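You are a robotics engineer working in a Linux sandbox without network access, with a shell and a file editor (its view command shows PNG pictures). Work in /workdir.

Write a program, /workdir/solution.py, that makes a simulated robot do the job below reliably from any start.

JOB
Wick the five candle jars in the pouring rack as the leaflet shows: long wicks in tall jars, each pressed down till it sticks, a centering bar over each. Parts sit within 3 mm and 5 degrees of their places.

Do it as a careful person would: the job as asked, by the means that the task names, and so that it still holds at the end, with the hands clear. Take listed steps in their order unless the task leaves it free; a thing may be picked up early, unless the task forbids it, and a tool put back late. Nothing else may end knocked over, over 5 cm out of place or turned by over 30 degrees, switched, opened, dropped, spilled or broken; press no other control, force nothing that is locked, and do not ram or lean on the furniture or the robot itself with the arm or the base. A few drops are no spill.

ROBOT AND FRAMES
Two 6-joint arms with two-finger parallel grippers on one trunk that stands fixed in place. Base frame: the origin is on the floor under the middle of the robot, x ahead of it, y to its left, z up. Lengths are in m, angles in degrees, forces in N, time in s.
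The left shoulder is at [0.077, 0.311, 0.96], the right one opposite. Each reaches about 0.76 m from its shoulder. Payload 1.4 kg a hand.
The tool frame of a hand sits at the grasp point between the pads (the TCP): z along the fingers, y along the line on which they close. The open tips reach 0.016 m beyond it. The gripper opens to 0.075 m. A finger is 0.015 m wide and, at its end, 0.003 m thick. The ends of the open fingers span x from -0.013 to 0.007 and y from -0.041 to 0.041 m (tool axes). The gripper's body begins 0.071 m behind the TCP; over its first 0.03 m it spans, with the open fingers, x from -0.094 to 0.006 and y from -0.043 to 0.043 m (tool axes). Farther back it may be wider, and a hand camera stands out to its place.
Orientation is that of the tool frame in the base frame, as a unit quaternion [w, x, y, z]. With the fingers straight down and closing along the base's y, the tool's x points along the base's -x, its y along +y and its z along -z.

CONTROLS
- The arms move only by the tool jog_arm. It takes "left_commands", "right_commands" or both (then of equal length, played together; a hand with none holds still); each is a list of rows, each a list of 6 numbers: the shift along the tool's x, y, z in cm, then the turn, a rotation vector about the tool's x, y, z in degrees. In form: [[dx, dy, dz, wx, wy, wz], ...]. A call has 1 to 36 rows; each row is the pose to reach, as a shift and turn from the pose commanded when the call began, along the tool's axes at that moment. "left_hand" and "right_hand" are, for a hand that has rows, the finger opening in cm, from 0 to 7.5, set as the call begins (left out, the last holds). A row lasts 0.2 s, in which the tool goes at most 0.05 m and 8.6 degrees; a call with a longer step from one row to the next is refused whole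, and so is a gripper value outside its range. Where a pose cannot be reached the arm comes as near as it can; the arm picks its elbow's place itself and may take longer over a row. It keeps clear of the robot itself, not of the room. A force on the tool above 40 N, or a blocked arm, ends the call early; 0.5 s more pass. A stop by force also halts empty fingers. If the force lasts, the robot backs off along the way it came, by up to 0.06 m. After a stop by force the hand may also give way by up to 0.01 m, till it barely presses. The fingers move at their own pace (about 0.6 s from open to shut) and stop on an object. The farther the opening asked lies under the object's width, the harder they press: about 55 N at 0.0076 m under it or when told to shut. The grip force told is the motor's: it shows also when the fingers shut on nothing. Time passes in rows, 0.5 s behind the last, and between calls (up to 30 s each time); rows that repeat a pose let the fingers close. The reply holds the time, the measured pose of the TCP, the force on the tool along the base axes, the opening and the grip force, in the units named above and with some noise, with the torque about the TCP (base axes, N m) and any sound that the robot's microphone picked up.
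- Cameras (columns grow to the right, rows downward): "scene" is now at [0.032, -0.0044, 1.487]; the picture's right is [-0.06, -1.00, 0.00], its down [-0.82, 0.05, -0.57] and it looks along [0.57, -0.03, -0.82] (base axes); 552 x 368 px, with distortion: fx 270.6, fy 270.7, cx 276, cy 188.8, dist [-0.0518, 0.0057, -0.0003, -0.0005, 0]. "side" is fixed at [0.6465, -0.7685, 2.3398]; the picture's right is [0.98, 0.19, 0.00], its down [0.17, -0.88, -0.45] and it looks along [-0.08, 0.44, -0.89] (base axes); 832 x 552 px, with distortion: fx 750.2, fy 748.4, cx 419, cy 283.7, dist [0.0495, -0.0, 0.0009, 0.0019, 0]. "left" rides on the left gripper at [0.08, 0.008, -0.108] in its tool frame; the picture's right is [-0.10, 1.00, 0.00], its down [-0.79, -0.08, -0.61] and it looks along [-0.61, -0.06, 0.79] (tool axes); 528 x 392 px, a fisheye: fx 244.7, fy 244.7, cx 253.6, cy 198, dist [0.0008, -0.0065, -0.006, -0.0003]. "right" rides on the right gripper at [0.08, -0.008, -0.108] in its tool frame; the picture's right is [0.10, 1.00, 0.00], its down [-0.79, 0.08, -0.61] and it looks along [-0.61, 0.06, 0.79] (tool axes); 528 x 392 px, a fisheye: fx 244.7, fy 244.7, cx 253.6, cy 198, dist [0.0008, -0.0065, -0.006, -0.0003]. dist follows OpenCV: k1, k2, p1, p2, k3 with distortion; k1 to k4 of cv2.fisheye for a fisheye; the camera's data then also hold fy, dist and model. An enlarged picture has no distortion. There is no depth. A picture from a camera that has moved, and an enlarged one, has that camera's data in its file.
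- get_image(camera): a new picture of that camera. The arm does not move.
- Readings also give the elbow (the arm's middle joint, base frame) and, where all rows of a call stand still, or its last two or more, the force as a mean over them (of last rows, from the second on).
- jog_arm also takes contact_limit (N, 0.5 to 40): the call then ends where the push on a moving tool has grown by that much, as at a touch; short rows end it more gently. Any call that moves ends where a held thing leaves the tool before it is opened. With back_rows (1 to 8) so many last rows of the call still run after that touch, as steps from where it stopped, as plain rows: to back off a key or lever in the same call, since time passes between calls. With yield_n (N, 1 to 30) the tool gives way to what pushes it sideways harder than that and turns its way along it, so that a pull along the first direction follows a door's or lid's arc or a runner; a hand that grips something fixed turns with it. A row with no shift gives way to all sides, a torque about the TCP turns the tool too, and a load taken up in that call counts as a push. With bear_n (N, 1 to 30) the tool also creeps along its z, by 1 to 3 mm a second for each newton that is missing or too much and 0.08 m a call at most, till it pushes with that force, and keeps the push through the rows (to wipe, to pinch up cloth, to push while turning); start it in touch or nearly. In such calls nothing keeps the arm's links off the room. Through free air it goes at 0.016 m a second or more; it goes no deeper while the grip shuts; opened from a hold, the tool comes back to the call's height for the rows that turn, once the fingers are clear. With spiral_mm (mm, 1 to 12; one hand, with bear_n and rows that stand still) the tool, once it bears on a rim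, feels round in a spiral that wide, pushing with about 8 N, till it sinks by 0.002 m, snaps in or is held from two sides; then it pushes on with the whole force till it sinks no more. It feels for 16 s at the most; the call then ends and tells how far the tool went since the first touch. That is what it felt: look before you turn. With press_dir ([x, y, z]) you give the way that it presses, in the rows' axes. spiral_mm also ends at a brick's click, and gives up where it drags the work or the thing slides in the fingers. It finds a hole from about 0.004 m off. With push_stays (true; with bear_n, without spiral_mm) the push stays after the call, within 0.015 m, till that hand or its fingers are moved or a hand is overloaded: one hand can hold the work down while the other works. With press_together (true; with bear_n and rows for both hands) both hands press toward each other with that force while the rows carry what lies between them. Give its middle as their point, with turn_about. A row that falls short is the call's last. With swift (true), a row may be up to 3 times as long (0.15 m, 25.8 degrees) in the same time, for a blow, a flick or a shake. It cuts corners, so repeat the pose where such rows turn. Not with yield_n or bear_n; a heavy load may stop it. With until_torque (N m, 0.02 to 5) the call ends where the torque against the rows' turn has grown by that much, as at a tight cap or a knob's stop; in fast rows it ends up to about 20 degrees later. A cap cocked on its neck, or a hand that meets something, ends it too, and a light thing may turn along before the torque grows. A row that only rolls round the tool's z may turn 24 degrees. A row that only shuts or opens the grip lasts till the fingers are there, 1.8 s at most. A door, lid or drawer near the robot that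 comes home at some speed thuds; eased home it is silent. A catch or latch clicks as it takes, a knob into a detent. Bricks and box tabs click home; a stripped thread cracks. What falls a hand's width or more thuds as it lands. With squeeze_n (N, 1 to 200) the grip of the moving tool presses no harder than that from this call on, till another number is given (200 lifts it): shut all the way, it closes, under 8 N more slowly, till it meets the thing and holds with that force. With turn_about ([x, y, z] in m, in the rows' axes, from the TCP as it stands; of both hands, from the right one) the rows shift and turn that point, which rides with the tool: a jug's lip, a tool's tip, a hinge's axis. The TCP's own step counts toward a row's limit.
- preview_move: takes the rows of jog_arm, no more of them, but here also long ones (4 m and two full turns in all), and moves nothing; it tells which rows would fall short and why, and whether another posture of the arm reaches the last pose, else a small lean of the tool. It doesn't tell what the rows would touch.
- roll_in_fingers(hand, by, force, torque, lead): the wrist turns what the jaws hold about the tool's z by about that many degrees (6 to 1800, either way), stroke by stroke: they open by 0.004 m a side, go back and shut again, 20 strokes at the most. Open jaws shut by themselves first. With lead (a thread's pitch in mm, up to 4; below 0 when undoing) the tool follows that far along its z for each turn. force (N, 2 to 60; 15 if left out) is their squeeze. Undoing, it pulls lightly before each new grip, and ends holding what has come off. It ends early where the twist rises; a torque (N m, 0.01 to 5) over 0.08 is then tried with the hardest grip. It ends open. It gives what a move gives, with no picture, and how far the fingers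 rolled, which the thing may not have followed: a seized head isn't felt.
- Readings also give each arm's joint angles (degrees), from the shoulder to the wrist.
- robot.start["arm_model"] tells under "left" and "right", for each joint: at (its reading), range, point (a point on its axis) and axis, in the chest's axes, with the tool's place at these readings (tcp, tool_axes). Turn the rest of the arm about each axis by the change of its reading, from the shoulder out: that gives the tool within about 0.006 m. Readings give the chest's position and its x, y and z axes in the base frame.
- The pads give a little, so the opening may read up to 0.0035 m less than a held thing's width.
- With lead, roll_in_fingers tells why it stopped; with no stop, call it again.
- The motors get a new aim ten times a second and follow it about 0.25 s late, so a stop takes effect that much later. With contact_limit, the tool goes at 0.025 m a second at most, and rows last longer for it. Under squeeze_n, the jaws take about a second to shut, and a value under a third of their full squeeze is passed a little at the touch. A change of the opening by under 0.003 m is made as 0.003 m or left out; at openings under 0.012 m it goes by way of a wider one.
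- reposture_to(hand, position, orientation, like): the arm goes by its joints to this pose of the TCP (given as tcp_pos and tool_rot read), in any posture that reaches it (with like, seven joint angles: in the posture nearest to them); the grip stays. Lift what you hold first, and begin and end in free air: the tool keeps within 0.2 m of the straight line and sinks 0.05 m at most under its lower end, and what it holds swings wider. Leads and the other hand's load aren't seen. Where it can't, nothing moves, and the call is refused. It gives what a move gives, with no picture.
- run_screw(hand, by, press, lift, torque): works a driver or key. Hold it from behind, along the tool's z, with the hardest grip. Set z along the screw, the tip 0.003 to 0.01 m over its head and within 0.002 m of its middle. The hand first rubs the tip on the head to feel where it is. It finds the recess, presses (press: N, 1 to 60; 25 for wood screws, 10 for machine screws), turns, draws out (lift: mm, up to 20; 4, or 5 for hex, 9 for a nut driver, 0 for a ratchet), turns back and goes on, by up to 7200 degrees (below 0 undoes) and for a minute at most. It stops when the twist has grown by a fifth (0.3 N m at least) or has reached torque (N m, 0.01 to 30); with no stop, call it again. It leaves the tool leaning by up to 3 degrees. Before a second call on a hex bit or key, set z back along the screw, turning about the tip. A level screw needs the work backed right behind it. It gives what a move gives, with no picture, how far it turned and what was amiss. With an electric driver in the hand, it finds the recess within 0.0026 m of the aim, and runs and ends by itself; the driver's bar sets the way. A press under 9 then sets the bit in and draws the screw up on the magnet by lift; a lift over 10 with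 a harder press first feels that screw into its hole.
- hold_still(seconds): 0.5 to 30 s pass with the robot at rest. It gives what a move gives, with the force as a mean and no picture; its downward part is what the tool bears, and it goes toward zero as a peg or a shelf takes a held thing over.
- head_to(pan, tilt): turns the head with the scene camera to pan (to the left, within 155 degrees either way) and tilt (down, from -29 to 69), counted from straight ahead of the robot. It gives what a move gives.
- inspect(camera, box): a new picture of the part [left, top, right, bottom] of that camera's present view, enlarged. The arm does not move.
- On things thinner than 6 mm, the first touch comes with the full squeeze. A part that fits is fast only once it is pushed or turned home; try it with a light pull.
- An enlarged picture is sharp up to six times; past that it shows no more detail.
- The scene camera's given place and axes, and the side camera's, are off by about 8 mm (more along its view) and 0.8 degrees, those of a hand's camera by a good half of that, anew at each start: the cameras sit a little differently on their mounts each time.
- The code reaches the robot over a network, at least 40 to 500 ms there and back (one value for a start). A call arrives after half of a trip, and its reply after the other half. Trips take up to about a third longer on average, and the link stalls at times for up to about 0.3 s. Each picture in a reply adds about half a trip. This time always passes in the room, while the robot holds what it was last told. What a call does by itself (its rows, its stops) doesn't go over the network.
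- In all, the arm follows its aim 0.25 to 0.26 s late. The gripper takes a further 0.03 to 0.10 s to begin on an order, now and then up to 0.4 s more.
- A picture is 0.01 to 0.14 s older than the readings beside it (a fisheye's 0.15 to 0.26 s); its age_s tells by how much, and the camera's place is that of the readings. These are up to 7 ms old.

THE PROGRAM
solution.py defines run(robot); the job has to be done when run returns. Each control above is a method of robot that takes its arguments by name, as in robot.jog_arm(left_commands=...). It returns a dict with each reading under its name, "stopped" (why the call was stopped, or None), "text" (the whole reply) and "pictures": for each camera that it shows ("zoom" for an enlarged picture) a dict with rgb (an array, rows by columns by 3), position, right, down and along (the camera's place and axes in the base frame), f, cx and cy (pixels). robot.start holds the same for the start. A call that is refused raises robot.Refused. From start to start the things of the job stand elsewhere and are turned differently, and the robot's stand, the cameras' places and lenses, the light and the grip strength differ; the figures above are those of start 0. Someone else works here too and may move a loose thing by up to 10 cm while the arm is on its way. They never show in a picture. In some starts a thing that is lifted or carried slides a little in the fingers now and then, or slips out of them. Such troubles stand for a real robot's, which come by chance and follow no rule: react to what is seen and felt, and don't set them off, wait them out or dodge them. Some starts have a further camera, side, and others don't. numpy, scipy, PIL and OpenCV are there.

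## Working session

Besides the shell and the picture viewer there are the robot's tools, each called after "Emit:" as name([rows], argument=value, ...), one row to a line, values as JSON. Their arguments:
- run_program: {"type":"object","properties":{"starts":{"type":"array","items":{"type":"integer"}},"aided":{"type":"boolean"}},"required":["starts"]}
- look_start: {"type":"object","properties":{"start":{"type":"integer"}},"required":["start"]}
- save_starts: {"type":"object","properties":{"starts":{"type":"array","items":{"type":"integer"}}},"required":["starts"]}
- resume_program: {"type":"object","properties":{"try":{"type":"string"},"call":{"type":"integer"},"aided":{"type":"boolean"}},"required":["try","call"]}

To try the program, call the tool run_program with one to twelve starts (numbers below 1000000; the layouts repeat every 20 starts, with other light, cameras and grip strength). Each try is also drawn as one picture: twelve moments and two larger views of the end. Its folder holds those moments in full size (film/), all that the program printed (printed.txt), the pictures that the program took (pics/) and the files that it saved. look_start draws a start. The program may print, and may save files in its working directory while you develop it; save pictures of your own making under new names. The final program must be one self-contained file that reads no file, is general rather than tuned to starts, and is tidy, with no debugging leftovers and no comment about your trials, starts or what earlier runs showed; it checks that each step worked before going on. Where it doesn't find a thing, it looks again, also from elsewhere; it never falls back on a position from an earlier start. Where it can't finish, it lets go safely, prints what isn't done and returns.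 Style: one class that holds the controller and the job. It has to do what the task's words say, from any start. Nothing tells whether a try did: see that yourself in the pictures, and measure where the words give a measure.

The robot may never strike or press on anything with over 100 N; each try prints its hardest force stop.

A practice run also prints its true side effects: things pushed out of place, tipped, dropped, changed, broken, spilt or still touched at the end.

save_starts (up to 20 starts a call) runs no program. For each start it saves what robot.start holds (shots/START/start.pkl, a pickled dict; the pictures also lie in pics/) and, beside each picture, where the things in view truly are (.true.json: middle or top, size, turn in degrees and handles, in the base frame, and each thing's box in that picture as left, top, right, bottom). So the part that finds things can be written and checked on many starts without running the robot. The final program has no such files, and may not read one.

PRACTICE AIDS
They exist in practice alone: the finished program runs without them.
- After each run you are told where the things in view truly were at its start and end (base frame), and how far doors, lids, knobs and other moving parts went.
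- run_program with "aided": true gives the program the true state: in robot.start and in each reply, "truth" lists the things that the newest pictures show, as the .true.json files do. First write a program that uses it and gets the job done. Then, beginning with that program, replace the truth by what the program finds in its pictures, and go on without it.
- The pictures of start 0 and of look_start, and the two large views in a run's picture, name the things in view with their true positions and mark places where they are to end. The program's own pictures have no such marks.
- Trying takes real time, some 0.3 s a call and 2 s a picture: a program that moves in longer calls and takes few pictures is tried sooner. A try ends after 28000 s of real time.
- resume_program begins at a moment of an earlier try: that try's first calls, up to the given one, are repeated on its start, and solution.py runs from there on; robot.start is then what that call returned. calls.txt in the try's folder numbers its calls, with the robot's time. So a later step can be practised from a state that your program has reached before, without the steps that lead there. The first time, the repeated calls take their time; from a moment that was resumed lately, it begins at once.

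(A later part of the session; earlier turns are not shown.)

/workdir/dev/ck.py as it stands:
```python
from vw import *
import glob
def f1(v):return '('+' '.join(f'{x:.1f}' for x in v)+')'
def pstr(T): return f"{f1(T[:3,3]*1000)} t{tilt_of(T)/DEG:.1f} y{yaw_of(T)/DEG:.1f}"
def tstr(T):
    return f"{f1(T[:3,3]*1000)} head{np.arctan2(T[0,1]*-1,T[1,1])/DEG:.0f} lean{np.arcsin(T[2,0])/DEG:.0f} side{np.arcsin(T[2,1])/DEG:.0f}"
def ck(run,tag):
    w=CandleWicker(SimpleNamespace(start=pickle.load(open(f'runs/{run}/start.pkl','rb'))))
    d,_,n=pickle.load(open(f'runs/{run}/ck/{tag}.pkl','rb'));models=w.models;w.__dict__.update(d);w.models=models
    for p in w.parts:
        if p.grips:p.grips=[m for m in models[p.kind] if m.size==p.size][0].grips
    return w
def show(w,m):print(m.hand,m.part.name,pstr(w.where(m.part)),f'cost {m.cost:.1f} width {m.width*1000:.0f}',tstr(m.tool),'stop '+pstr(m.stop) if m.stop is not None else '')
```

```bash
cd /workdir && cat src/h_handle.py src/i_job.py
```

```text
    # ------------------------------------------------------------ handling

    def pick(self, move):
        """Grip a part as planned. Returns False if it is not quite as the plan took it to be."""
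        hand, part, arm = move.hand, move.part, self.arms[move.hand]
        planned, name = self.where(part), part.name
        hold, up = inverse(planned) @ move.tool, way_out(move.tool)
        self.attempt, self.sounds = (hand, move.tool), []
        self.set_opening(hand, move.width + OPEN_BY)
        self.travel(hand, shifted(move.tool, up * PICK_RISE))
        for rise, within in ((PICK_RISE / 2, 1.5 * MM), (0, 1.2 * MM), (0, 0.8 * MM)):
            first = rise > 0
            view = self.close_up(hand, part)
            if first:
                self.reconsider(view, part)
            found = self.track(view, part)
            if found is False:
                self.lose(part)
                raise RuntimeError(f"the {part.name} is not where it was")
            if found is None and first:
                raise RuntimeError(f"the {part.name} can't be seen from the {hand} hand")
            if part.name != name or any(extent(twist_between(planned, self.where(part))) > (8 * MM, 5 * DEG)):
                self.back_off(hand)
                return False
            self.align(hand, shifted(self.where(part) @ hold, up * rise), within, 3 * MM if first else 1.5 * within)
        self.set_opening(hand, 0, squeeze_n=200 if part.kind == "wick" else 40)
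        if not max(move.width - 4 * MM, 0.6 * MM) < arm.opening < move.width + 2 * MM:
            self.set_opening(hand, move.width + OPEN_BY)
            part.sure = False
            raise RuntimeError(f"the fingers missed the {part.name}")
        self.attach(part, hand)
        self.loosen(part, np.repeat([0.7 * MM, 1.5 * DEG], 3))
        arm.holding, arm.held_width = part, arm.opening
        return True

    def lift(self, hand):
        """Raise the held part clear of what stands close by, and see how it sits in the hand."""
        arm = self.arms[hand]
        skin, others = self.outline_of(arm.holding), self.obstacles()
        near = cKDTree(skin[:, :2]).query(others[:, :2])[0] < 0.02
        rise = max(0.025, others[near, 2].max(initial=0) - skin[:, 2].min() + 0.015)
        arm.trim[2] = 0
        self.steer(hand, self.within_reach(hand, shifted(self.where(hand)[None], UP * rise))[0], pace=0.008)
        self.observe(hand, [arm.holding])

    def release(self, hand):
        """Take the load off the hand, open it and draw it away."""
        arm = self.arms[hand]
        part, tool = arm.holding, self.where(hand)
        self.attach(part, None)
        self.loosen(part, np.repeat([0.7 * MM, 1.0 * DEG], 3))
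        arm.holding = None
        self.steer(hand, tool, push=0.4)
        self.set_opening(hand, arm.held_width + OPEN_BY + MM)
        self.back_off(hand)

    def tool_for(self, hand, pose, rise):
        """The best tool pose in which a hand can bring what it holds to `pose`, and its cost."""
        arm = self.arms[hand]
        cost, tools = self.rate_holds(hand, arm.holding, pose, inverse(arm.holding.pose)[None],
                                      arm.held_width + OPEN_BY, rise, self.obstacles())
        return cost[0], tools[0]

    def new_task(self, hand, seat, supports=()):
        """The task of lowering the held part onto `supports`; `seat` gives its pose at a height above them."""
        part = self.arms[hand].holding
        task = SimpleNamespace(hand=hand, part=part, seat=seat, supports=list(supports), eyes=[hand],
                               spin=nearest_spin(part, inverse(seat(0)) @ self.where(part)),
                               lags=[(np.inf, 7 * MM)])
        task.rise = self.risen(task)
        return task

    def aim(self, task, rise):
        return task.seat(rise) @ task.spin @ inverse(task.part.pose)

    def risen(self, task):
        return self.where(task.part)[2, 3] - task.seat(0)[2, 3]

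    def watch(self, task):
        """Look at the part and at what is to carry it, with each camera that sees them."""
        things = task.supports + [task.part]
        points = np.vstack([carry(task.seat(0), RING_ZONE) if thing is self.rack else self.outline_of(thing)
                            for thing in things])
        found = [self.observe(eye, things, points) for eye in task.eyes]
        for thing, results in zip(things, zip(*found)):
            if False in results and True not in results:
                if thing is task.part and thing.parent is None:
                    self.lose(thing)
                raise RuntimeError(f"the {thing.name} is not as it should be")

    def bring(self, task, rise):
        """Carry the held part to `rise` above its seat; again, if it has slid in the fingers."""
        hand = task.hand
        for _ in range(3):
            cost, tool = self.tool_for(hand, task.seat(0), rise)
            if not np.isfinite(cost):
                break
            self.attempt = (hand, tool)
            task.spin, task.rise = inverse(task.seat(0)) @ tool @ task.part.pose, rise
            self.travel(hand, self.aim(task, rise))
            self.watch(task)
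            if all(extent(twist_between(self.where(hand), self.aim(task, rise))) < (0.012, 5 * DEG)):
                return
        raise RuntimeError(f"the {task.part.name} can't be put down as it is held")

    def sink(self, task, target, step, within=None):
        """Lower the held part till it is `target` above its seat. Returns False if it is stopped before.

        The soft arm moves evenly only one way, so it is never raised here, only steered sideways
        to `within` of the seat's axis. It is stopped when it trails its command by more than it
        did higher up.
        """
        while (risen := self.risen(task)) > target + 0.7 * MM:
            usual = max(lag for height, lag in task.lags if height > risen + 3 * MM)
            if risen - task.rise > usual + 4.5 * MM:
                return False
            task.lags.append((risen, risen - task.rise))
            task.rise -= np.clip(risen - target, 1.5 * MM, step)
            for _ in range(3):
                self.steer(task.hand, self.aim(task, task.rise), pace=0.005, rest=1)
                if within is None or self.risen(task) - task.rise > usual:
                    break
                miss = twist_between(self.where(task.part), task.seat(task.rise) @ task.spin)
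                self.trim_by(task.hand, miss, [0.45, 0.45, 0, 0.3, 0.3, 0.3])
                if np.linalg.norm(miss[:2]) < within:
                    break
        return True

    def touch_down(self, task):
        """Lower the held part till it rests."""
        self.sink(task, -0.015, 0.004)

    def note_slide(self, task, give=0.0):
        """A part can't be below its seat: what it seems to be, beyond `give`, it has slid in the fingers."""
        part, slid = task.part, max(-self.risen(task) - give, 0)
        part.pose = shifted(part.pose, slid * UP @ self.where(part.parent)[:3, :3])
        self.loosen(part, [0, 0, min(slid, 2 * MM), 0, 0, 0])
        return slid

    def put_down(self, hand, pose, blind=False):
        """Put the held part on the board; `blind` if it isn't seen in the hand."""
        task = self.new_task(hand, lambda rise: shifted(pose, UP * rise))
        task.eyes = [] if blind else [hand]
        self.bring(task, 0.02 + 0.015 * blind)
        self.sink(task, 0.008, 0.006, 2 * MM)
        self.touch_down(task)
        self.note_slide(task, MM)
        self.release(hand)
        if abs(tilt_of(pose) - tilt_of(settled(task.part, pose))) > 5 * DEG:
            self.add_part(task.part, settled(task.part, self.where(task.part)), np.repeat(NUDGE, 3))
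        task.eyes = [hand]
        self.watch(task)
        self.rest_on_bench(task.part)

    def post_watch(self, task, height):
        """Have the free hand look from the side at the part as it comes `height` above its seat."""
        hand, middle = OTHER[task.hand], task.seat(height)[:3, 3]
        radius = JAR_RADIUS + 0.002 if task.part.kind == "jar" else 0.004
        points = np.vstack([circle_edge(radius, z, 8, middle=middle)[:, :3] for z in (0.002, 0.008, 0.014)])
        tools = self.vantages(hand, points.mean(0), (0.27, 0.33, 0.4), (20, 35, 50, 60))
        busy = [self.aim(task, rise) for rise in (0, max(height + 0.02, PICK_RISE))]
        if len(tools):
            tools = tools[self.gap_to_other_arm(hand, tools, busy) > 0.035]
        if len(tools):
            hidden, eyes = self.screens(), (tools @ self.arms[hand].mount)[:, :3, 3]
            aside = unit(np.cross(UP, middle - self.camera(task.hand)[0][:3, 3]))
            scores = (np.abs(unit(middle - eyes) @ aside) - 1.5 * np.linalg.norm(middle - eyes, axis=1)
                      - 2 * np.array([hidden(eye, points).mean() for eye in eyes]))
            for tool in tools[np.argsort(-scores)[:8]]:
                legs, back = self.plan_path(hand, tool), self.way_home(hand, tool)
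                if legs and back and self.gap_to_other_arm(hand, waypoints(legs + back, tool), busy).min() > 0.02:
                    self.run_legs(hand, legs)
                    self.set_opening(hand, 0.075)
                    task.eyes.insert(0, hand)
                    self.watch(task)
                    return

    def bear_down(self, task, forces, wobble=0.0):
        """Bear on the held part with each of the forces, then circle by `wobble`. Tells if the arm was stopped."""
        hand, arm = task.hand, self.arms[task.hand]
        rows, task.rise = [arm.command], 0
        for force in forces:
            command = nudged(self.command_for(hand, self.aim(task, 0), force), arm.trim)
            rows += between(rows[-1], command, 0.008, 2 * DEG)
        if wobble:
            rows += [shifted(command, shift) for shift in circle_edge(wobble, 0, 10)[:, :3]]
        stopped = self.jog(hand, rows[1:] + [command] * 2)
        self.check_grip(hand)
        return bool(stopped)

    def press_home(self, task):
        """Press the held wick ever harder, till it snaps in, slides in the fingers or stalls the arm."""
        for force in PRESS_FORCES:
            if self.sounds[-1:] == [SNAP]:
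                break
            if self.bear_down(task, [force]):
                force = 0
                break
            if self.note_slide(task, 2.5 * MM + GIVE * force) > 3 * MM:
                break
        self.bear_down(task, np.linspace(0.6 * force, 0.5, 3))
        self.note_slide(task, MM)

    def sticks(self, task, station):
        """Pull lightly at the held wick, and tell whether its jar comes along."""
        hand, jar, tool = task.hand, self.stations[station]["jar"], self.aim(task, 0)
        for pull in np.arange(1, 12, 0.5):
            self.steer(hand, tool, -pull, rest=1)
            if self.risen(task) > 4 * MM:
                break
        self.loosen(jar, [0.7 * MM, 0.7 * MM, 4 * MM, DEG, DEG, 0])
        self.watch(task)
        task.rise = self.risen(task)
        stuck = self.where(jar)[2, 3] - self.place_of("jar", station)[2, 3] > task.rise / 2
        self.touch_down(task)
        self.loosen(jar, [0.7 * MM, 0.7 * MM, 10 * MM, DEG, DEG, 0])
        self.register(jar, station)
        return stuck

    def seat_part(self, task, station, mouth, effort):
        """One try at lowering the held part into its seat, whose mouth is that high. Tells if it is home."""
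        kind = task.part.kind
        below, step, within = ENTRY[kind]
        task.lags = [(np.inf, (7 + 2 * effort) * MM)]
        if self.sink(task, mouth + 0.007, 0.01, 1.5 * MM):
            self.watch(task)
            if self.sink(task, mouth - below, step, within) and kind != "wick":
                self.sink(task, min(mouth - below, 0.007) if kind == "bar" else mouth, 0.005, 2 * MM)
                self.touch_down(task)
        if kind == "wick" and self.risen(task) < 6 * MM:
            self.press_home(task)
            return self.sounds[-1:] == [SNAP] or self.sticks(task, station)
        if kind != "wick" and 1.2 * MM < self.risen(task) < {"jar": 0.016, "bar": 0.008}[kind]:
            self.bear_down(task, [3 + 1.5 * effort], (2 + effort) * MM)
            self.bear_down(task, [2])
        return self.risen(task) < 2 * MM

    def insert(self, hand, station):
        """Put the held part in its place at a station."""
        part, placed = self.arms[hand].holding, self.stations[station]
        kind, depth = part.kind, self.way_in(part.kind, station)
        mouth = JAR_FLOOR - RECESS_FLOOR if kind == "wick" else depth      # where the way gets narrow
        task = self.new_task(hand, lambda rise: self.place_of(kind, station, rise), placed.values() or [self.rack])
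        if not self.has_entered(part, station):
            self.lift(hand)
            self.doubted = station
            self.bring(task, depth + 0.018)
        self.doubted = station
        self.post_watch(task, depth)
        for effort in range(4):
            if self.seat_part(task, station, mouth, effort):
                break
            if kind == "bar" and self.risen(task) < depth / 2:
                mouth = BAR_UNDERSIDE       # it is on the wick: only its feet can still catch
            task.rise = max(mouth, self.risen(task)) + 0.018
            self.steer(hand, self.aim(task, task.rise), pace=0.006)
        else:
            raise RuntimeError(f"the {part.name} doesn't go into its place")
        self.note_slide(task, MM)
        self.release(hand)
        self.loosen(self.rack, [0.3 * MM, 0.3 * MM, 0, 0, 0, 0.1 * DEG])
        self.watch(task)
        self.check_way_up(part)
        if not self.sits_well(part, station):
            self.confirm([*task.supports, part], 2)
        if not self.sits_well(part, station) or self.sounds[-1:] == [POP]:
            raise RuntimeError(f"the {part.name} doesn't sit well")
        self.register(part, station)
        self.doubted = None

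    def sits_well(self, part, station):
        return all(self.seat_error(part, station) < ((4 if part.kind == "wick" else 2.8) * MM, 4 * DEG))

    def register(self, part, station):
        """Note that a part is in its place, where it can hardly move any more."""
        placed = self.stations[station]
        support, seat = self.rack, self.seat(part.kind, station)
        if part.kind == "wick":
            support, seat = placed["jar"], frame(UP * RECESS_FLOOR)
        aside, tilt, part.play = {"jar": (0.35 * MM, 0.15 * DEG, (MM, 1.5 * DEG)),
                                  "wick": (0.35 * MM, 0.7 * DEG, (0.3 * MM, 0.7 * DEG)),
                                  "bar": (1.5 * MM, 0.7 * DEG, NUDGE)}[part.kind]
        self.attach(part, support)
        self.constrain(part, support, seat @ nearest_spin(part, inverse(seat) @ part.pose),
                       [aside, aside, 0.3 * MM, tilt, tilt, 10])
        placed[part.kind] = part

    # ------------------------------------------------------------ the job

    def fill(self, kind, station):
        """Bring a part to its place at a station, by way of the board where it needs another grip."""
        for _ in range(6):
            if not self.spares(kind, station):
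                return
            move = self.plan_move(kind, station)
            if self.pick(move):
                if move.stop is None:
                    self.insert(move.hand, station)
                    print(f"the {move.part.name} is in place at ring {station + 1}")
                    return
                self.lift(move.hand)
                self.put_down(move.hand, move.stop)
        raise RuntimeError(f"no {kind} got to ring {station + 1}")

    def empty_hand(self, hand):
        """Leave a held part in the seat that it has entered, or else put it on the board."""
        part = self.arms[hand].holding
        if not any(self.has_entered(part, station) for station in range(5)):
            self.lift(hand)
            for attitude in (np.eye(3), self.where(part)[:3, :3]):
                cost, pose = min(((self.tool_for(hand, pose, 0.02)[0], pose) for pose in self.laid_down(part, attitude)),
                                 key=lambda option: option[0])
                if np.isfinite(cost) and self.failures["put down"] < 4:
                    self.failures["put down"] += 1
                    self.put_down(hand, pose, blind=self.failures["put down"] > 2)
                    self.failures["put down"] = 0
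                    return
            pose = resting(part, self.where(part)[:3, :3], np.array([*self.where(part)[:2, 3], BOARD]))
            self.touch_down(self.new_task(hand, lambda rise: shifted(pose, UP * rise)))
        self.failures["put down"] = 0
        self.release(hand)

    def trace_fall(self):
        """See whether a part that slipped over its station has dropped into it; else it is lost."""
        part, self.fallen = self.fallen, None
        for station, placed in enumerate(self.stations):
            if len(placed) == KINDS.index(part.kind):
                seat, pose = self.place_of(part.kind, station), self.where(part)
                if np.linalg.norm((seat - pose)[:2, 3]) < 0.025:
                    self.add_part(part, seat @ level_frame((0, 0, 0), yaw_of(inverse(seat) @ pose)),
                                  [4 * MM, 4 * MM, 3 * MM, 7 * DEG, 7 * DEG, 7 * DEG])
                    if self.confirm([part], 2)[0]:
                        return
        self.lose(part)

    def check_station(self, station):
        """Look whether all at a station is still in its place; what isn't has to be done again."""
        placed = self.stations[station]
        things = [self.rack, *placed.values()]
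        found = self.confirm(things, 1)
        if not found[0]:
            self.find_rack()
        if not found[0] or not all(self.sits_well(part, station) for part in placed.values()):
            found = self.confirm(things, 2)
        fine = True
        for part, there in zip(things[1:], found[1:]):
            covered = part.kind != "bar" and "bar" in placed and found[-1]
            loose = part.kind == "wick" and station == self.doubted and self.sounds[-1:] == [POP]
            fine = fine and (there or covered) and not loose and self.sits_well(part, station)
            if not fine:
                print(f"the {part.name} at ring {station + 1} is out of place")
                self.attach(placed.pop(part.kind), None)
                part.play = NUDGE
                if not there:
                    self.lose(part)
        return fine

    def put_right(self):
        """After a mishap: empty the hands, and find out where everything is."""
        for hand in HANDS:
            if self.arms[hand].holding is not None:
                self.empty_hand(hand)
        if self.attempt is not None:
            hand, self.attempt = self.attempt[0], None
            self.back_off(hand)
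        if self.fallen is not None:
            self.trace_fall()
        if self.doubted is not None:
            self.check_station(self.doubted)
            self.doubted = None
        self.search()

    def next_step(self):
        """The kind and station of the next part to place, or None."""
        for (number, kind), station in itertools.product(enumerate(KINDS), STATION_ORDER):
            if (len(self.stations[station]) == number and self.failures[kind, station] < PATIENCE
                    and self.spares(kind, station)):
                return kind, station
        return None

    def work(self):
        """Take step after step, till all is in place and checked or nothing more can be done."""
        surveyed = False
        while self.failures[None] < 2 * PATIENCE:
            step = None
            try:
                if not surveyed:
                    self.survey()
                    surveyed = True
                self.put_right()
                step = self.next_step()
                if step is not None:
                    self.fill(*step)
                    self.attempt = None
                elif all([self.check_station(station) for station in range(5)]):
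                    return
                else:
                    self.failures[None] += 2
            except (RuntimeError, ValueError, self.robot.Refused) as error:
                self.note_failure(step, error, 1 if surveyed else 5)

    def note_failure(self, step, error, weight):
        print(error)
        self.failures[step] += weight
        if self.attempt is not None:
            self.mishaps.append(self.attempt)

    def finish(self):
        """Let go, clear the hands, and tell what isn't done."""
        for hand, _ in itertools.product(HANDS, range(4)):
            try:
                if self.arms[hand].holding is not None:
                    self.empty_hand(hand)
                self.park(hand)
            except (RuntimeError, ValueError, self.robot.Refused) as error:
                print(error)
        undone = [f"{kind} at ring {station + 1}" for kind in KINDS
                  for station, placed in enumerate(self.stations) if kind not in placed]
        print("Not done: " + ", ".join(undone) if undone else "All five jars are wicked and have their bars.")


def run(robot):
    wicker = CandleWicker(robot)
    wicker.work()
    wicker.finish()
```

```bash
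cd /workdir && cat dev/t24.py; cat dev/t20.py; cat dev/log.py
```

```text
import sys;sys.path[:0]=['dev','.']
from ck import *
run=sys.argv[1]
for n in map(int,sys.argv[2:]):
    w,v,d=rebuild(run,n)
    for p in w.parts:
        if p.grips and any(k==p.kind and np.linalg.norm(ft.pose[:3,3]-w.where(p)[:3,3])<.008 for k,_,ft in d['fits']):
            a=p.name,pstr(w.where(p));rec=[];m=w.match
            def mm(*x):
                f=m(*x);rec.append(f);return f
            w.match=mm;w.reconsider(v,p);del w.match
            sight=carry(w.where(p),UP*p.height/2)-w.camera(v.hand)[0][:3,3]
            print(n,*a,f'ang {np.arccos(-unit(sight)[2])/DEG:.0f}',[f and f'{evidence(v,f):.0f}/{f.quality:.2f}' for f in rec],'CHANGED '+p.name+pstr(w.where(p)) if a!=(p.name,pstr(w.where(p))) else '')
import sys;sys.path[:0]=['dev','.']
from vw import *
import glob,re,random
kind=sys.argv[1];every=int(sys.argv[2]);out=[]
for run in sys.argv[3:]:
    truths=[];f=open(f'runs/{run}/truth.pkl','rb')
    ns=sorted(int(p[-8:-4]) for p in glob.glob(f'runs/{run}/views/*.pkl'))
    for n in ns[::every]:
        d=load(run,n)
        if not any(k==kind for k,_,_ in d['fits']):continue
        w,v,d=rebuild(run,n)
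        for p in w.parts:
            if p.kind!=kind:continue
            cam,pose,sl=w.relative(v.hand,p)
            if not any(k==kind and np.linalg.norm(ft.pose[:3,3]-pose[:3,3])<.008 for k,_,ft in d['fits']):continue
            spread=2*sl@w.covariance@sl.T+np.diag(np.repeat([MM,DEG],3)**2)
            mid=frame(UP*p.height/2);ev=[];qs=[]
            for roll in ((0,180) if kind=='jar' else (0,90,180,270)):
                ft=w.match(v,cam,p,pose@mid@frame((0,0,0),turn([roll*DEG,0,0]))@inverse(mid),spread,w.screens(but=p))
                ev.append(evidence(v,ft) if ft else np.nan);qs.append(ft.quality if ft else 0)
                if roll==0:share=ft.share if ft else 0
            sight=carry(pose,UP*p.height/2)-cam[:3,3];dist=np.linalg.norm(sight)
            ang=np.arccos(-sight@pose[:3,2]/dist)/DEG
            print(run,n,p.name.replace(' ','_'),'held' if p.parent in HANDS else 'seat' if p.parent is not None else 'free',f"{pose[1,3]*1000:.0f} tilt {tilt_of(pose)/DEG:.0f} ang {ang:.0f} dist {dist:.2f} px {v.picture['f']/dist/1000:.1f} share {share:.2f} ev",*[f'{e:.0f}' for e in ev],'q',*[f'{q:.2f}' for q in qs],flush=True)

# ---- dev logging
import pickle, time, builtins, traceback, os
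np.set_printoptions(precision=2,suppress=True,linewidth=220)
_out=open('out.txt','w');_t0=time.time();_n=[0,0];os.makedirs('views',exist_ok=True);os.makedirs('ck',exist_ok=True);_cur=[None,[]]
DEV_FAILS,DEV_TIME=12,9000
def log(*a): builtins.print(*a,file=_out,flush=True)
def print(*a): log('PRINT',*a);builtins.print(*a)
def f1(v):return '('+' '.join(f'{x:.1f}' for x in v)+')'
def pstr(T): return f"{f1(T[:3,3]*1000)} t{tilt_of(T)/DEG:.1f} y{yaw_of(T)/DEG:.1f}"
def tstr(T):
    x=-T[:3,0];return f"{f1(T[:3,3]*1000)} head{np.arctan2(T[0,1]*-1,T[1,1])/DEG:.0f} lean{np.arcsin(T[2,0])/DEG:.0f} side{np.arcsin(T[2,1])/DEG:.0f}"
def _flush():
    v,fits=_cur
    if v is not None:
        p=dict(v.picture);p['rgb']=cv2.imencode('.jpg',p['rgb'],[1,96,cv2.IMWRITE_JPEG_SAMPLING_FACTOR,cv2.IMWRITE_JPEG_SAMPLING_FACTOR_444])[1]
        pickle.dump(dict(pic=p,hand=v.hand,fits=fits,snap=v.snap,note=getattr(v,'note',None)),open(f'views/{v.n:04d}.pkl','wb'))
    _cur[:]=[None,[]]
def slim(f):return SimpleNamespace(pose=f.pose,camera=f.camera,points=f.points.astype(np.float32),support=f.support.astype(np.float32),quality=f.quality)
def wrap(name):
    def deco(f):
        old=getattr(CandleWicker,name);setattr(CandleWicker,name,lambda s,*a,**k:f(old,s,*a,**k))
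    return deco
def snap(s):
    return dict(state=s.state.copy(),cov=s.covariance.astype(np.float32),parts=[(p.kind,p.size,p.pose,(p.parent if p.parent is None or isinstance(p.parent,str) else ([i for i,q in enumerate(s.parts) if q is p.parent]+[None])[0]),p.states,False,p.play) for p in s.parts],arms={h:(a.reading,a.opening) for h,a in s.arms.items()})
@wrap('new_view')
def _(old,s,hand,picture):
    _flush();v=old(s,hand,picture);_n[1]+=1;v.n=_n[1];v.snap=snap(s);_cur[0]=v;log(f"    view {v.n} {hand} f{picture['f']:.0f} grain {v.grain:.3f} call {s.robot.n}");return v
@wrap('track')
def _(old,s,view,part,*a,**k):
    T=s.where(part);rec=[];m=s.match
    def mm(*x):
        f=m(*x);rec.append(f);return f
    s.match=mm
    try:r=old(s,view,part,*a,**k)
    finally:del s.match
    d=twist_between(T,s.where(part))
    for f in rec:
        if f is not None and view is _cur[0]:_cur[1].append((part.kind,part.size,slim(f)))
    if r is not None or part.parent is not None or a or k:log(f"      {part.name}: {r}",' '.join('-' if f is None else f'q{f.quality:.2f}/s{f.strain:.0f}/v{f.share:.2f}' for f in rec),'d',f1(d[:3]*1000),f1(d[3:]/DEG),'now',pstr(s.where(part)))
    return r
@wrap('jog')
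def _(old,s,hand,commands,**k):
    r=old(s,hand,commands,**k);a=s.arms[hand];d=twist_between(commands[-1],a.reading);R=s.reply
    log(f"    jog {hand} n{len(commands)} {k or ''} t{R['clock']:.0f} at",f1(s.where(hand)[:3,3]*1000),'lag',f1(d[:3]*1000),f1(d[3:]/DEG),'F',f1(R[hand+'_contact_force']),'w',R[hand+'_width'],'STOPPED '+r if r else '')
    extra=[l for l in R['text'].split('\n') if l.strip() and not l.startswith(('clock','left','right','chest','head pan')) and 'stops so far' not in l]
    if extra:log('       TEXT',' | '.join(extra)[:400])
    return r
@wrap('steer')
def _(old,s,hand,tool,*a,**k):
    r=old(s,hand,tool,*a,**k);d=twist_between(tool,s.where(hand));log('      err',f1(d[:3]*1000),f1(d[3:]/DEG),'push',*a[:1],'trim',f1(s.arms[hand].trim[:3]*1000));return r
def _short(x):
    if isinstance(x,(str,int,bool,np.bool_)):return str(x)
    if isinstance(x,float):return f'{x:.4f}'
    if isinstance(x,np.ndarray) and x.shape==(4,4):return tstr(x) if x[2,2]<-.1 else pstr(x)
    if hasattr(x,'eyes'):return x.part.name+f' rise {x.rise*1000:.1f}'
    return getattr(x,'name','')
for _name in('travel','park','pick','release','put_down','insert','post_watch','study_rack','lift','bring','sink','bear_down','press_home','seat_part','sticks','check_station','lose','register','trace_fall','empty_hand','confirm','fill','spot_rack','find_board',"verify","forget","check_way_up",'calibrate_camera','back_off'):
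    def _mk(name):
        @wrap(name)
        def _(old,s,*a,**k):
            log(('' if name in('fill','check_station') else '  ')+name.upper(),*map(_short,a),f'[{time.time()-_t0:.0f}s t{s.reply["clock"]:.0f}]');r=old(s,*a,**k)
            if name in('sink','sticks','seat_part','press_home'):log('  ->',name,r,f'risen {s.risen(a[0])*1000:.1f}')
            elif name in('pick','check_station','confirm','calibrate_camera'):log('  ->',name,r)
            elif name=='spot_rack':log('  ->',name,r,r and pstr(s.where(s.rack)))
            elif name=='find_board':log('  ->',name,r,r and pstr(s.where(s.board)))
            return r
    _mk(_name)
@wrap('note_slide')
def _(old,s,task,*a):
    r=old(s,task,*a)
    if r>0:log(f'    slid {r*1000:.1f}')
    return r
@wrap('plan_move')
def _(old,s,*a):
    t=time.time();m=old(s,*a);log(f'  PLAN {m.hand} {m.part.name} at',pstr(s.where(m.part)),f'cost {m.cost:.1f} width {m.width*1000:.0f} tool',tstr(m.tool),'stop '+pstr(m.stop) if m.stop is not None else '',f'{time.time()-t:.0f}s');return m
@wrap('sits_well')
def _(old,s,part,station):
    r=old(s,part,station);log('  SITS',part.name,station,r,s.seat_error(part,station)/[MM,DEG]);return r
@wrap('note_failure')
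def _(old,s,step,error,*a):
    log('FAILURE',step,repr(error),' < '.join(f'{f.name}:{f.lineno}' for f in traceback.extract_tb(error.__traceback__)[::-1] if f.name not in('_','<lambda>')));return old(s,step,error,*a)
def arms_report(s):
    for h in HANDS:x=s.state[s.arms[h].states];log(h,x[:10]/DEG,x[10:13]/MM,x[13:16]/DEG,x[TIP]/MM,x[MOUNT]*np.repeat([1000,57.3],3))
class Proxy:
    def __init__(s,r):s._r=r;s.start=r.start;s.Refused=r.Refused;s.n=0;s.spent=Counter()
    def __getattr__(s,k):
        f=getattr(s._r,k)
        def g(*a,**kw):
            s.n+=1;t=time.time();r=f(*a,**kw);s.spent[k]+=time.time()-t
            if r.get('truth') and r.get('pictures'):
                s.truth=r['truth'];pickle.dump((s.n,r['truth']),open('truth.pkl','ab'))
            return r
        return g
def checkpoint(s,tag,**extra):
    r=s.robot;s.robot=None;rep=s.reply;s.reply={k:v for k,v in rep.items() if k not in('pictures','truth')}
    pickle.dump((s.__dict__,extra,r.n),open(f'ck/{tag}.pkl','wb'));s.robot=r;s.reply=rep;log('CHECKPOINT',tag,'call',r.n)
def restore(robot,path):
    d,extra,n=pickle.load(open(path,'rb'));s=CandleWicker(robot);s.__dict__.update(d);s.robot=Proxy(robot);s.robot.n=n;return s,extra
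@wrap('put_right')
def _(old,s):
    checkpoint(s,str(s.robot.n))
    if sum(s.failures.values())>DEV_FAILS or time.time()-_t0>DEV_TIME:raise KeyError('dev cap')
    return old(s)
@wrap('survey')
def _(old,s):
    if getattr(s,'resumed',False):return
    old(s);arms_report(s)
    for p in s.parts:log(p.name,pstr(s.where(p)),getattr(p,"sure",""))
    checkpoint(s,'survey')
@wrap('search_patch')
def _(old,s,middle,models,effort):
    log('  SEARCH_PATCH',f1(middle*1000),[m.name for m in models],effort,f'[{time.time()-_t0:.0f}s]');return old(s,middle,models,effort)
@wrap('look_over')
def _(old,s,hand,middle,*a):
    v=old(s,hand,middle,*a);log('  look_over',hand,f1(middle*1000),'none' if v is None else '')
    if v is not None:v.note=middle
    return v
@wrap('enter')
def _(old,s,hand,fit,belief):
    p=old(s,hand,fit,belief);log('    ENTER',p.name,f'{belief:.2f}',pstr(s.where(p)));_cur[1].append((p.kind,p.size,slim(fit)));return p
@wrap('absorb')
def _(old,s,hand,item,fit):
    if isinstance(item,str):log('    fingers',f'q{fit.quality:.2f}');_cur[1].append(('fingers',None,slim(fit)))
    return old(s,hand,item,fit)
def go(s):
    try:s.work()
    except Exception: log('CRASH',traceback.format_exc());builtins.print(traceback.format_exc())
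    try:s.finish()
    except Exception: log('CRASH',traceback.format_exc());builtins.print(traceback.format_exc())
    _flush();arms_report(s);log('END',dict(s.failures),f'[{time.time()-_t0:.0f}s t{s.reply["clock"]:.0f} calls {s.robot.n}]',{k:round(v) for k,v in s.robot.spent.items()},'cpu',round(time.process_time()))
def run(robot):
    pickle.dump(robot.start,open('start.pkl','wb'));go(CandleWicker(Proxy(robot)))
@wrap('find_in_hand')
def _(old,s,hand):
    p=s.arms[hand].holding;T=s.where(p);r=old(s,hand);log('  FIND_IN_HAND',p.name,r,f1(twist_between(T,s.where(p))/np.repeat([MM,DEG],3)));return r
@wrap('reconsider')
def _(old,s,view,part):
    a=part.name,pstr(s.where(part));rec=[];m=s.match
    def mm(*x):
        f=m(*x);rec.append(f);return f
    s.match=mm
    try:old(s,view,part)
    finally:del s.match
    b=part.name,pstr(s.where(part));log('      reconsider',*a,[f and f'{evidence(view,f):.0f}/{f.quality:.2f}' for f in rec])
    if a!=b:log('  CHANGED',*a,'->',*b)
```

```bash
cd /workdir && export OMP_NUM_THREADS=1; grep -n -h "reconsider bar" runs/018_start*/out.txt | awk '{$1="";print}' | sed 's/ reconsider //' | head -150 | cut -c1-130; grep -n "reconsider" src/*.py
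```

```text
bar (460.3 -405.6 750.2) t0.1 y11.9 ['72/0.92', '17/0.47', '37/0.58', '15/0.50']
bar (460.2 -405.6 750.1) t0.0 y11.9 ['69/0.90', '27/0.52', '53/0.65', '25/0.60']
bar (512.3 -331.3 750.0) t0.1 y36.3 ['71/0.91', '24/0.50', '49/0.64', '24/0.56']
bar (369.5 -212.8 750.0) t0.0 y145.4 ['85/0.94', '34/0.66', '66/0.70', '26/0.63']
bar (364.7 -362.4 750.0) t0.0 y165.1 ['69/0.90', '22/0.54', '46/0.63', '29/0.53']
bar (620.8 -364.6 750.3) t0.1 y123.7 ['75/0.93', '36/0.56', '50/0.63', '22/0.60']
bar (385.5 -4.2 750.1) t0.0 y45.0 ['70/0.92', '27/0.54', '62/0.70', '29/0.59']
bar (467.7 -352.5 750.3) t0.1 y36.6 ['76/0.88', '9/0.42', '41/0.58', '8/0.45']
bar (314.6 -266.3 749.7) t0.0 y60.4 ['70/0.91', '18/0.47', '50/0.65', '19/0.53']
bar (467.4 -352.8 750.2) t0.0 y36.5 ['73/0.93', '10/0.44', '50/0.64', '18/0.56']
bar (388.4 -349.6 749.7) t0.1 y114.4 ['56/0.88', '13/0.45', '42/0.58', '41/0.64']
bar (322.1 -15.0 750.2) t0.0 y-89.5 ['71/0.91', '31/0.60', '68/0.72', '32/0.55']
bar (491.2 79.9 801.2) t0.4 y8.3 ['64/0.93', '-1/0.38', '31/0.57', '15/0.50']
bar (399.3 -430.8 750.1) t0.0 y20.2 ['75/0.95', '13/0.45', '52/0.65', '17/0.54']
bar (549.6 -421.7 750.0) t0.0 y138.3 ['59/0.92', '-9/0.34', '45/0.65', '18/0.56']
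bar (324.6 -132.4 750.1) t0.0 y48.8 ['70/0.90', '32/0.61', '59/0.68', '39/0.58']
bar (416.1 -176.4 750.0) t0.1 y133.7 ['80/0.91', '47/0.68', '57/0.67', '42/0.68']
bar (411.8 -281.6 750.3) t0.1 y29.5 ['82/0.92', '53/0.72', '61/0.67', '35/0.55']
bar (332.2 -35.3 750.0) t0.1 y-0.1 ['73/0.93', '16/0.47', '50/0.65', '16/0.50']
bar (520.7 -235.4 750.1) t0.1 y113.1 ['78/0.95', '35/0.55', '45/0.62', '24/0.57']
bar (298.7 -241.6 749.8) t0.1 y124.0 ['80/0.91', '45/0.66', '59/0.66', '11/0.45']
bar (331.1 34.2 750.2) t0.0 y0.3 ['68/0.89', '30/0.53', '61/0.70', '20/0.52']
bar (361.1 -171.4 749.9) t0.1 y96.6 ['-26/0.20', '-34/0.22', '-40/0.20', '-19/0.24']
bar (317.3 -247.6 750.1) t0.0 y96.3 ['69/0.90', '15/0.46', '52/0.66', '26/0.57']
bar (269.9 75.4 746.5) t14.6 y115.6 ['69/0.90', '18/0.54', '45/0.62', '29/0.53']
bar (493.5 -178.8 750.1) t0.1 y65.4 ['72/0.92', '37/0.56', '58/0.69', '19/0.52']
bar (329.2 38.1 750.1) t0.0 y-179.9 ['66/0.88', '22/0.54', '47/0.64', '27/0.52']
bar (497.7 -253.8 750.0) t0.0 y162.3 ['80/0.92', '21/0.49', '51/0.62', '51/0.70']
bar (414.6 -251.4 749.9) t0.1 y8.1 ['85/0.94', '51/0.69', '56/0.65', '35/0.54']
bar (326.3 36.0 750.0) t0.0 y-0.1 ['72/0.92', '17/0.47', '50/0.65', '21/0.54']
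bar (508.1 -137.4 750.2) t0.1 y75.3 ['57/0.91', '19/0.57', '42/0.63', '11/0.46']
bar (408.7 -205.2 750.3) t0.0 y87.9 ['85/0.94', '49/0.69', '67/0.71', '42/0.68']
bar (506.7 -252.5 750.2) t0.0 y83.9 ['59/0.92', '22/0.59', '51/0.66', '13/0.47']
bar (400.6 8.6 750.2) t0.0 y134.9 ['57/0.90', '45/0.66', '49/0.61', '36/0.62']
bar (640.1 -200.8 750.1) t0.0 y142.2 ['59/0.92', '16/0.51', '48/0.66', '18/0.56']
bar (593.5 -264.8 750.1) t0.1 y145.3 ['63/0.95', '15/0.48', '44/0.64', '23/0.60']
bar (402.8 10.2 750.3) t0.0 y179.9 ['73/0.91', '47/0.67', '49/0.61', '28/0.60']
bar (541.1 -254.8 749.9) t0.1 y84.7 ['60/0.92', '23/0.60', '41/0.61', '8/0.48']
bar (426.8 -231.2 750.1) t0.0 y67.5 ['77/0.94', '39/0.70', '59/0.67', '11/0.52']
bar (503.3 -333.0 750.1) t0.2 y176.3 ['53/0.87', '9/0.42', '49/0.63', '23/0.60']
bar (381.1 5.8 750.1) t0.0 y-179.6 ['58/0.92', '23/0.60', '47/0.65', '19/0.53']
bar (617.4 -314.7 750.0) t0.0 y118.8 ['59/0.92', '7/0.42', '42/0.64', '17/0.55']
bar (341.1 -212.1 750.0) t2.3 y59.6 ['59/0.93', '24/0.60', '35/0.55', '12/0.50']
bar (544.7 -369.0 750.0) t0.1 y12.1 ['73/0.86', '20/0.49', '45/0.61', '13/0.51']
bar (290.8 61.7 753.1) t180.0 y97.0 ['60/0.66', '-18/0.32', '42/0.67', '23/0.54']
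bar (352.4 -334.6 750.2) t0.1 y4.6 ['59/0.91', '27/0.63', '51/0.64', '50/0.73']
bar (464.0 -363.6 749.9) t0.1 y154.8 ['61/0.93', '6/0.43', '64/0.70', '23/0.60']
bar (544.3 -369.0 750.0) t0.1 y12.0 ['57/0.91', '20/0.58', '41/0.62', '21/0.51']
bar (536.0 -424.9 750.2) t0.0 y41.1 ['81/0.92', '15/0.54', '46/0.65', '22/0.52']
bar (464.3 -363.7 767.2) t179.7 y154.6 ['48/0.61', '17/0.56', '74/0.94', '22/0.51']
bar (464.6 -364.7 750.1) t0.1 y154.5 ['61/0.94', '19/0.58', '59/0.68', '23/0.59']
bar (290.8 61.7 753.2) t180.0 y96.9 ['86/0.80', '42/0.67', '37/0.81', '7/0.43']
bar (382.4 -11.8 757.9) t90.0 y44.9 ['85/0.94', '7/0.44', '62/0.79', '12/0.55']
bar (383.3 -11.5 750.0) t0.0 y45.4 ['74/0.91', '29/0.52', '44/0.61', '24/0.62']
bar (401.1 -132.9 750.0) t0.1 y106.5 ['81/0.92', '48/0.68', '52/0.62', '17/0.48']
bar (391.5 -265.9 750.1) t0.0 y86.3 ['82/0.93', '35/0.67', '59/0.67', '17/0.59']
bar (464.5 -310.2 750.0) t0.1 y112.5 ['74/0.88', '28/0.61', '58/0.65', '9/0.45']
bar (399.3 -3.1 750.0) t0.0 y-0.0 ['61/0.94', '15/0.55', '48/0.62', '46/0.66']
bar (667.3 -297.0 750.1) t0.1 y38.2 ['60/0.93', '18/0.57', '50/0.67', '22/0.50']
bar (614.7 -252.8 749.9) t0.1 y93.2 ['76/0.94', '40/0.59', '58/0.68', '28/0.65']
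bar (399.7 -3.8 750.1) t0.0 y90.3 ['59/0.91', '20/0.57', '56/0.66', '8/0.44']
bar (527.4 -248.1 750.2) t0.1 y21.6 ['67/0.89', '8/0.42', '44/0.62', '22/0.55']
bar (434.4 -271.3 750.0) t0.1 y13.9 ['59/0.82', '21/0.58', '37/0.58', '9/0.45']
bar (275.2 -188.4 749.8) t0.0 y161.7 ['72/0.91', '20/0.52', '44/0.60', '26/0.62']
bar (318.3 -258.5 749.9) t0.1 y83.7 ['50/0.83', '40/0.63', '44/0.59', '19/0.49']
bar (300.1 -79.9 750.1) t0.0 y0.0 ['73/0.92', '25/0.51', '58/0.68', '21/0.55']
bar (263.5 -285.6 750.0) t0.1 y93.2 ['69/0.90', '23/0.50', '49/0.65', '23/0.55']
bar (527.5 -248.1 750.2) t0.1 y21.5 ['56/0.89', '33/0.63', '60/0.67', '15/0.49']
bar (526.9 -248.4 767.0) t179.6 y21.5 ['44/0.59', '0/0.39', '56/0.82', '17/0.51']
bar (527.8 -247.0 750.7) t0.2 y21.6 ['52/0.86', '15/0.56', '64/0.69', '12/0.47']
bar (527.4 -248.6 767.3) t179.6 y21.5 ['44/0.60', '8/0.45', '57/0.82', '17/0.52']
bar (527.9 -246.8 751.1) t0.2 y21.6 ['53/0.87', '18/0.58', '61/0.68', '11/0.46']
bar (527.3 -248.9 767.8) t179.6 y21.4 ['46/0.61', '14/0.46', '59/0.84', '16/0.51']
bar (527.9 -247.0 750.7) t0.5 y21.8 ['55/0.89', '17/0.56', '61/0.68', '12/0.44']
bar (527.0 -248.7 767.6) t179.4 y21.4 ['47/0.61', '15/0.46', '61/0.86', '15/0.49']
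bar (527.6 -246.9 750.7) t0.4 y21.8 ['55/0.88', '43/0.66', '59/0.67', '21/0.51']
bar (527.2 -248.6 767.8) t179.7 y21.4 ['45/0.60', '14/0.46', '60/0.85', '19/0.52']
bar (527.7 -247.1 750.7) t0.2 y21.7 ['57/0.90', '33/0.62', '66/0.70', '17/0.49']
bar (527.0 -248.5 767.7) t179.7 y21.4 ['47/0.61', '11/0.45', '59/0.84', '18/0.52']
bar (527.7 -247.2 750.8) t0.5 y21.8 ['53/0.86', '32/0.62', '63/0.68', '19/0.50']
bar (527.1 -248.7 767.5) t179.5 y21.4 ['46/0.61', '10/0.45', '59/0.83', '16/0.50']
bar (527.7 -247.3 750.9) t0.1 y21.7 ['55/0.88', '32/0.61', '62/0.68', '24/0.54']
bar (526.7 -248.6 767.8) t179.9 y21.5 ['47/0.61', '10/0.45', '61/0.85', '18/0.52']
bar (527.8 -247.4 750.9) t0.1 y21.7 ['54/0.87', '39/0.64', '57/0.66', '24/0.53']
bar (526.9 -248.9 767.6) t179.8 y21.4 ['43/0.59', '11/0.45', '60/0.84', '19/0.52']
bar (527.6 -247.4 751.2) t0.1 y21.7 ['54/0.87', '18/0.56', '65/0.69', '21/0.51']
bar (526.9 -248.8 767.6) t179.7 y21.5 ['47/0.61', '5/0.42', '58/0.83', '11/0.46']
bar (528.0 -247.2 750.9) t0.2 y21.7 ['69/0.88', '36/0.61', '62/0.68', '18/0.49']
bar (359.3 -317.9 750.1) t0.1 y89.3 ['70/0.91', '31/0.53', '55/0.67', '18/0.52']
bar (372.6 122.2 750.0) t0.0 y78.0 ['69/0.90', '18/0.56', '49/0.63', '32/0.54']
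bar (498.2 -350.8 750.2) t0.1 y115.7 ['73/0.92', '40/0.58', '45/0.61', '20/0.59']
bar (449.8 -267.1 750.3) t0.0 y44.5 ['71/0.92', '12/0.46', '51/0.65', '20/0.54']
bar (252.0 -322.5 749.8) t0.1 y16.8 ['76/0.94', '31/0.55', '50/0.65', '21/0.57']
bar (324.4 -259.1 750.1) t0.0 y16.8 ['65/0.86', '22/0.61', '37/0.58', '37/0.56']
bar (615.3 -302.7 750.1) t0.0 y21.1 ['58/0.92', '17/0.55', '36/0.59', '10/0.51']
bar (405.1 -19.9 749.7) t0.0 y70.8 ['61/0.94', '41/0.67', '63/0.71', '29/0.54']
bar (544.5 -236.5 750.1) t0.1 y58.2 ['57/0.90', '19/0.56', '36/0.58', '17/0.54']
bar (410.1 -298.3 750.0) t0.0 y90.6 ['53/0.86', '20/0.57', '47/0.60', '4/0.40']
bar (396.6 -12.0 750.1) t0.0 y-0.1 ['78/0.94', '42/0.67', '62/0.69', '54/0.71']
bar (653.6 -222.8 750.2) t0.0 y36.4 ['57/0.90', '16/0.55', '42/0.62', '19/0.50']
bar (539.9 -236.5 749.8) t1.0 y58.2 ['73/0.92', '30/0.54', '62/0.70', '26/0.56']
bar (397.9 -11.4 750.1) t0.0 y89.9 ['-16/0.29', '-17/0.29', '-26/0.28', '-23/0.26']
bar (400.2 60.2 750.0) t0.0 y93.4 ['75/0.92', '52/0.71', '65/0.70', '41/0.67']
bar (427.8 -322.0 749.8) t0.0 y5.5 ['67/0.88', '24/0.50', '43/0.61', '21/0.53']
bar (345.6 -403.9 749.9) t0.1 y169.2 ['75/0.93', '33/0.54', '45/0.61', '27/0.62']
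bar (328.5 -234.1 750.2) t0.0 y129.8 ['79/0.95', '50/0.70', '62/0.69', '14/0.46']
bar (457.9 -396.9 750.0) t0.1 y87.3 ['68/0.89', '33/0.56', '49/0.64', '24/0.60']
bar (549.9 -389.7 750.2) t0.0 y134.6 ['70/0.90', '46/0.61', '46/0.61', '22/0.60']
src/d_track.py:83:    def reconsider(self, view, part):
src/f_find.py:240:                    self.reconsider(self.close_up(hand, part), part)
src/f_find.py:258:                    self.reconsider(self.close_up(hand, part), part)
src/f_find.py:300:                self.reconsider(self.close_up(view.hand, part), part)
src/h_handle.py:16:                self.reconsider(view, part)
```

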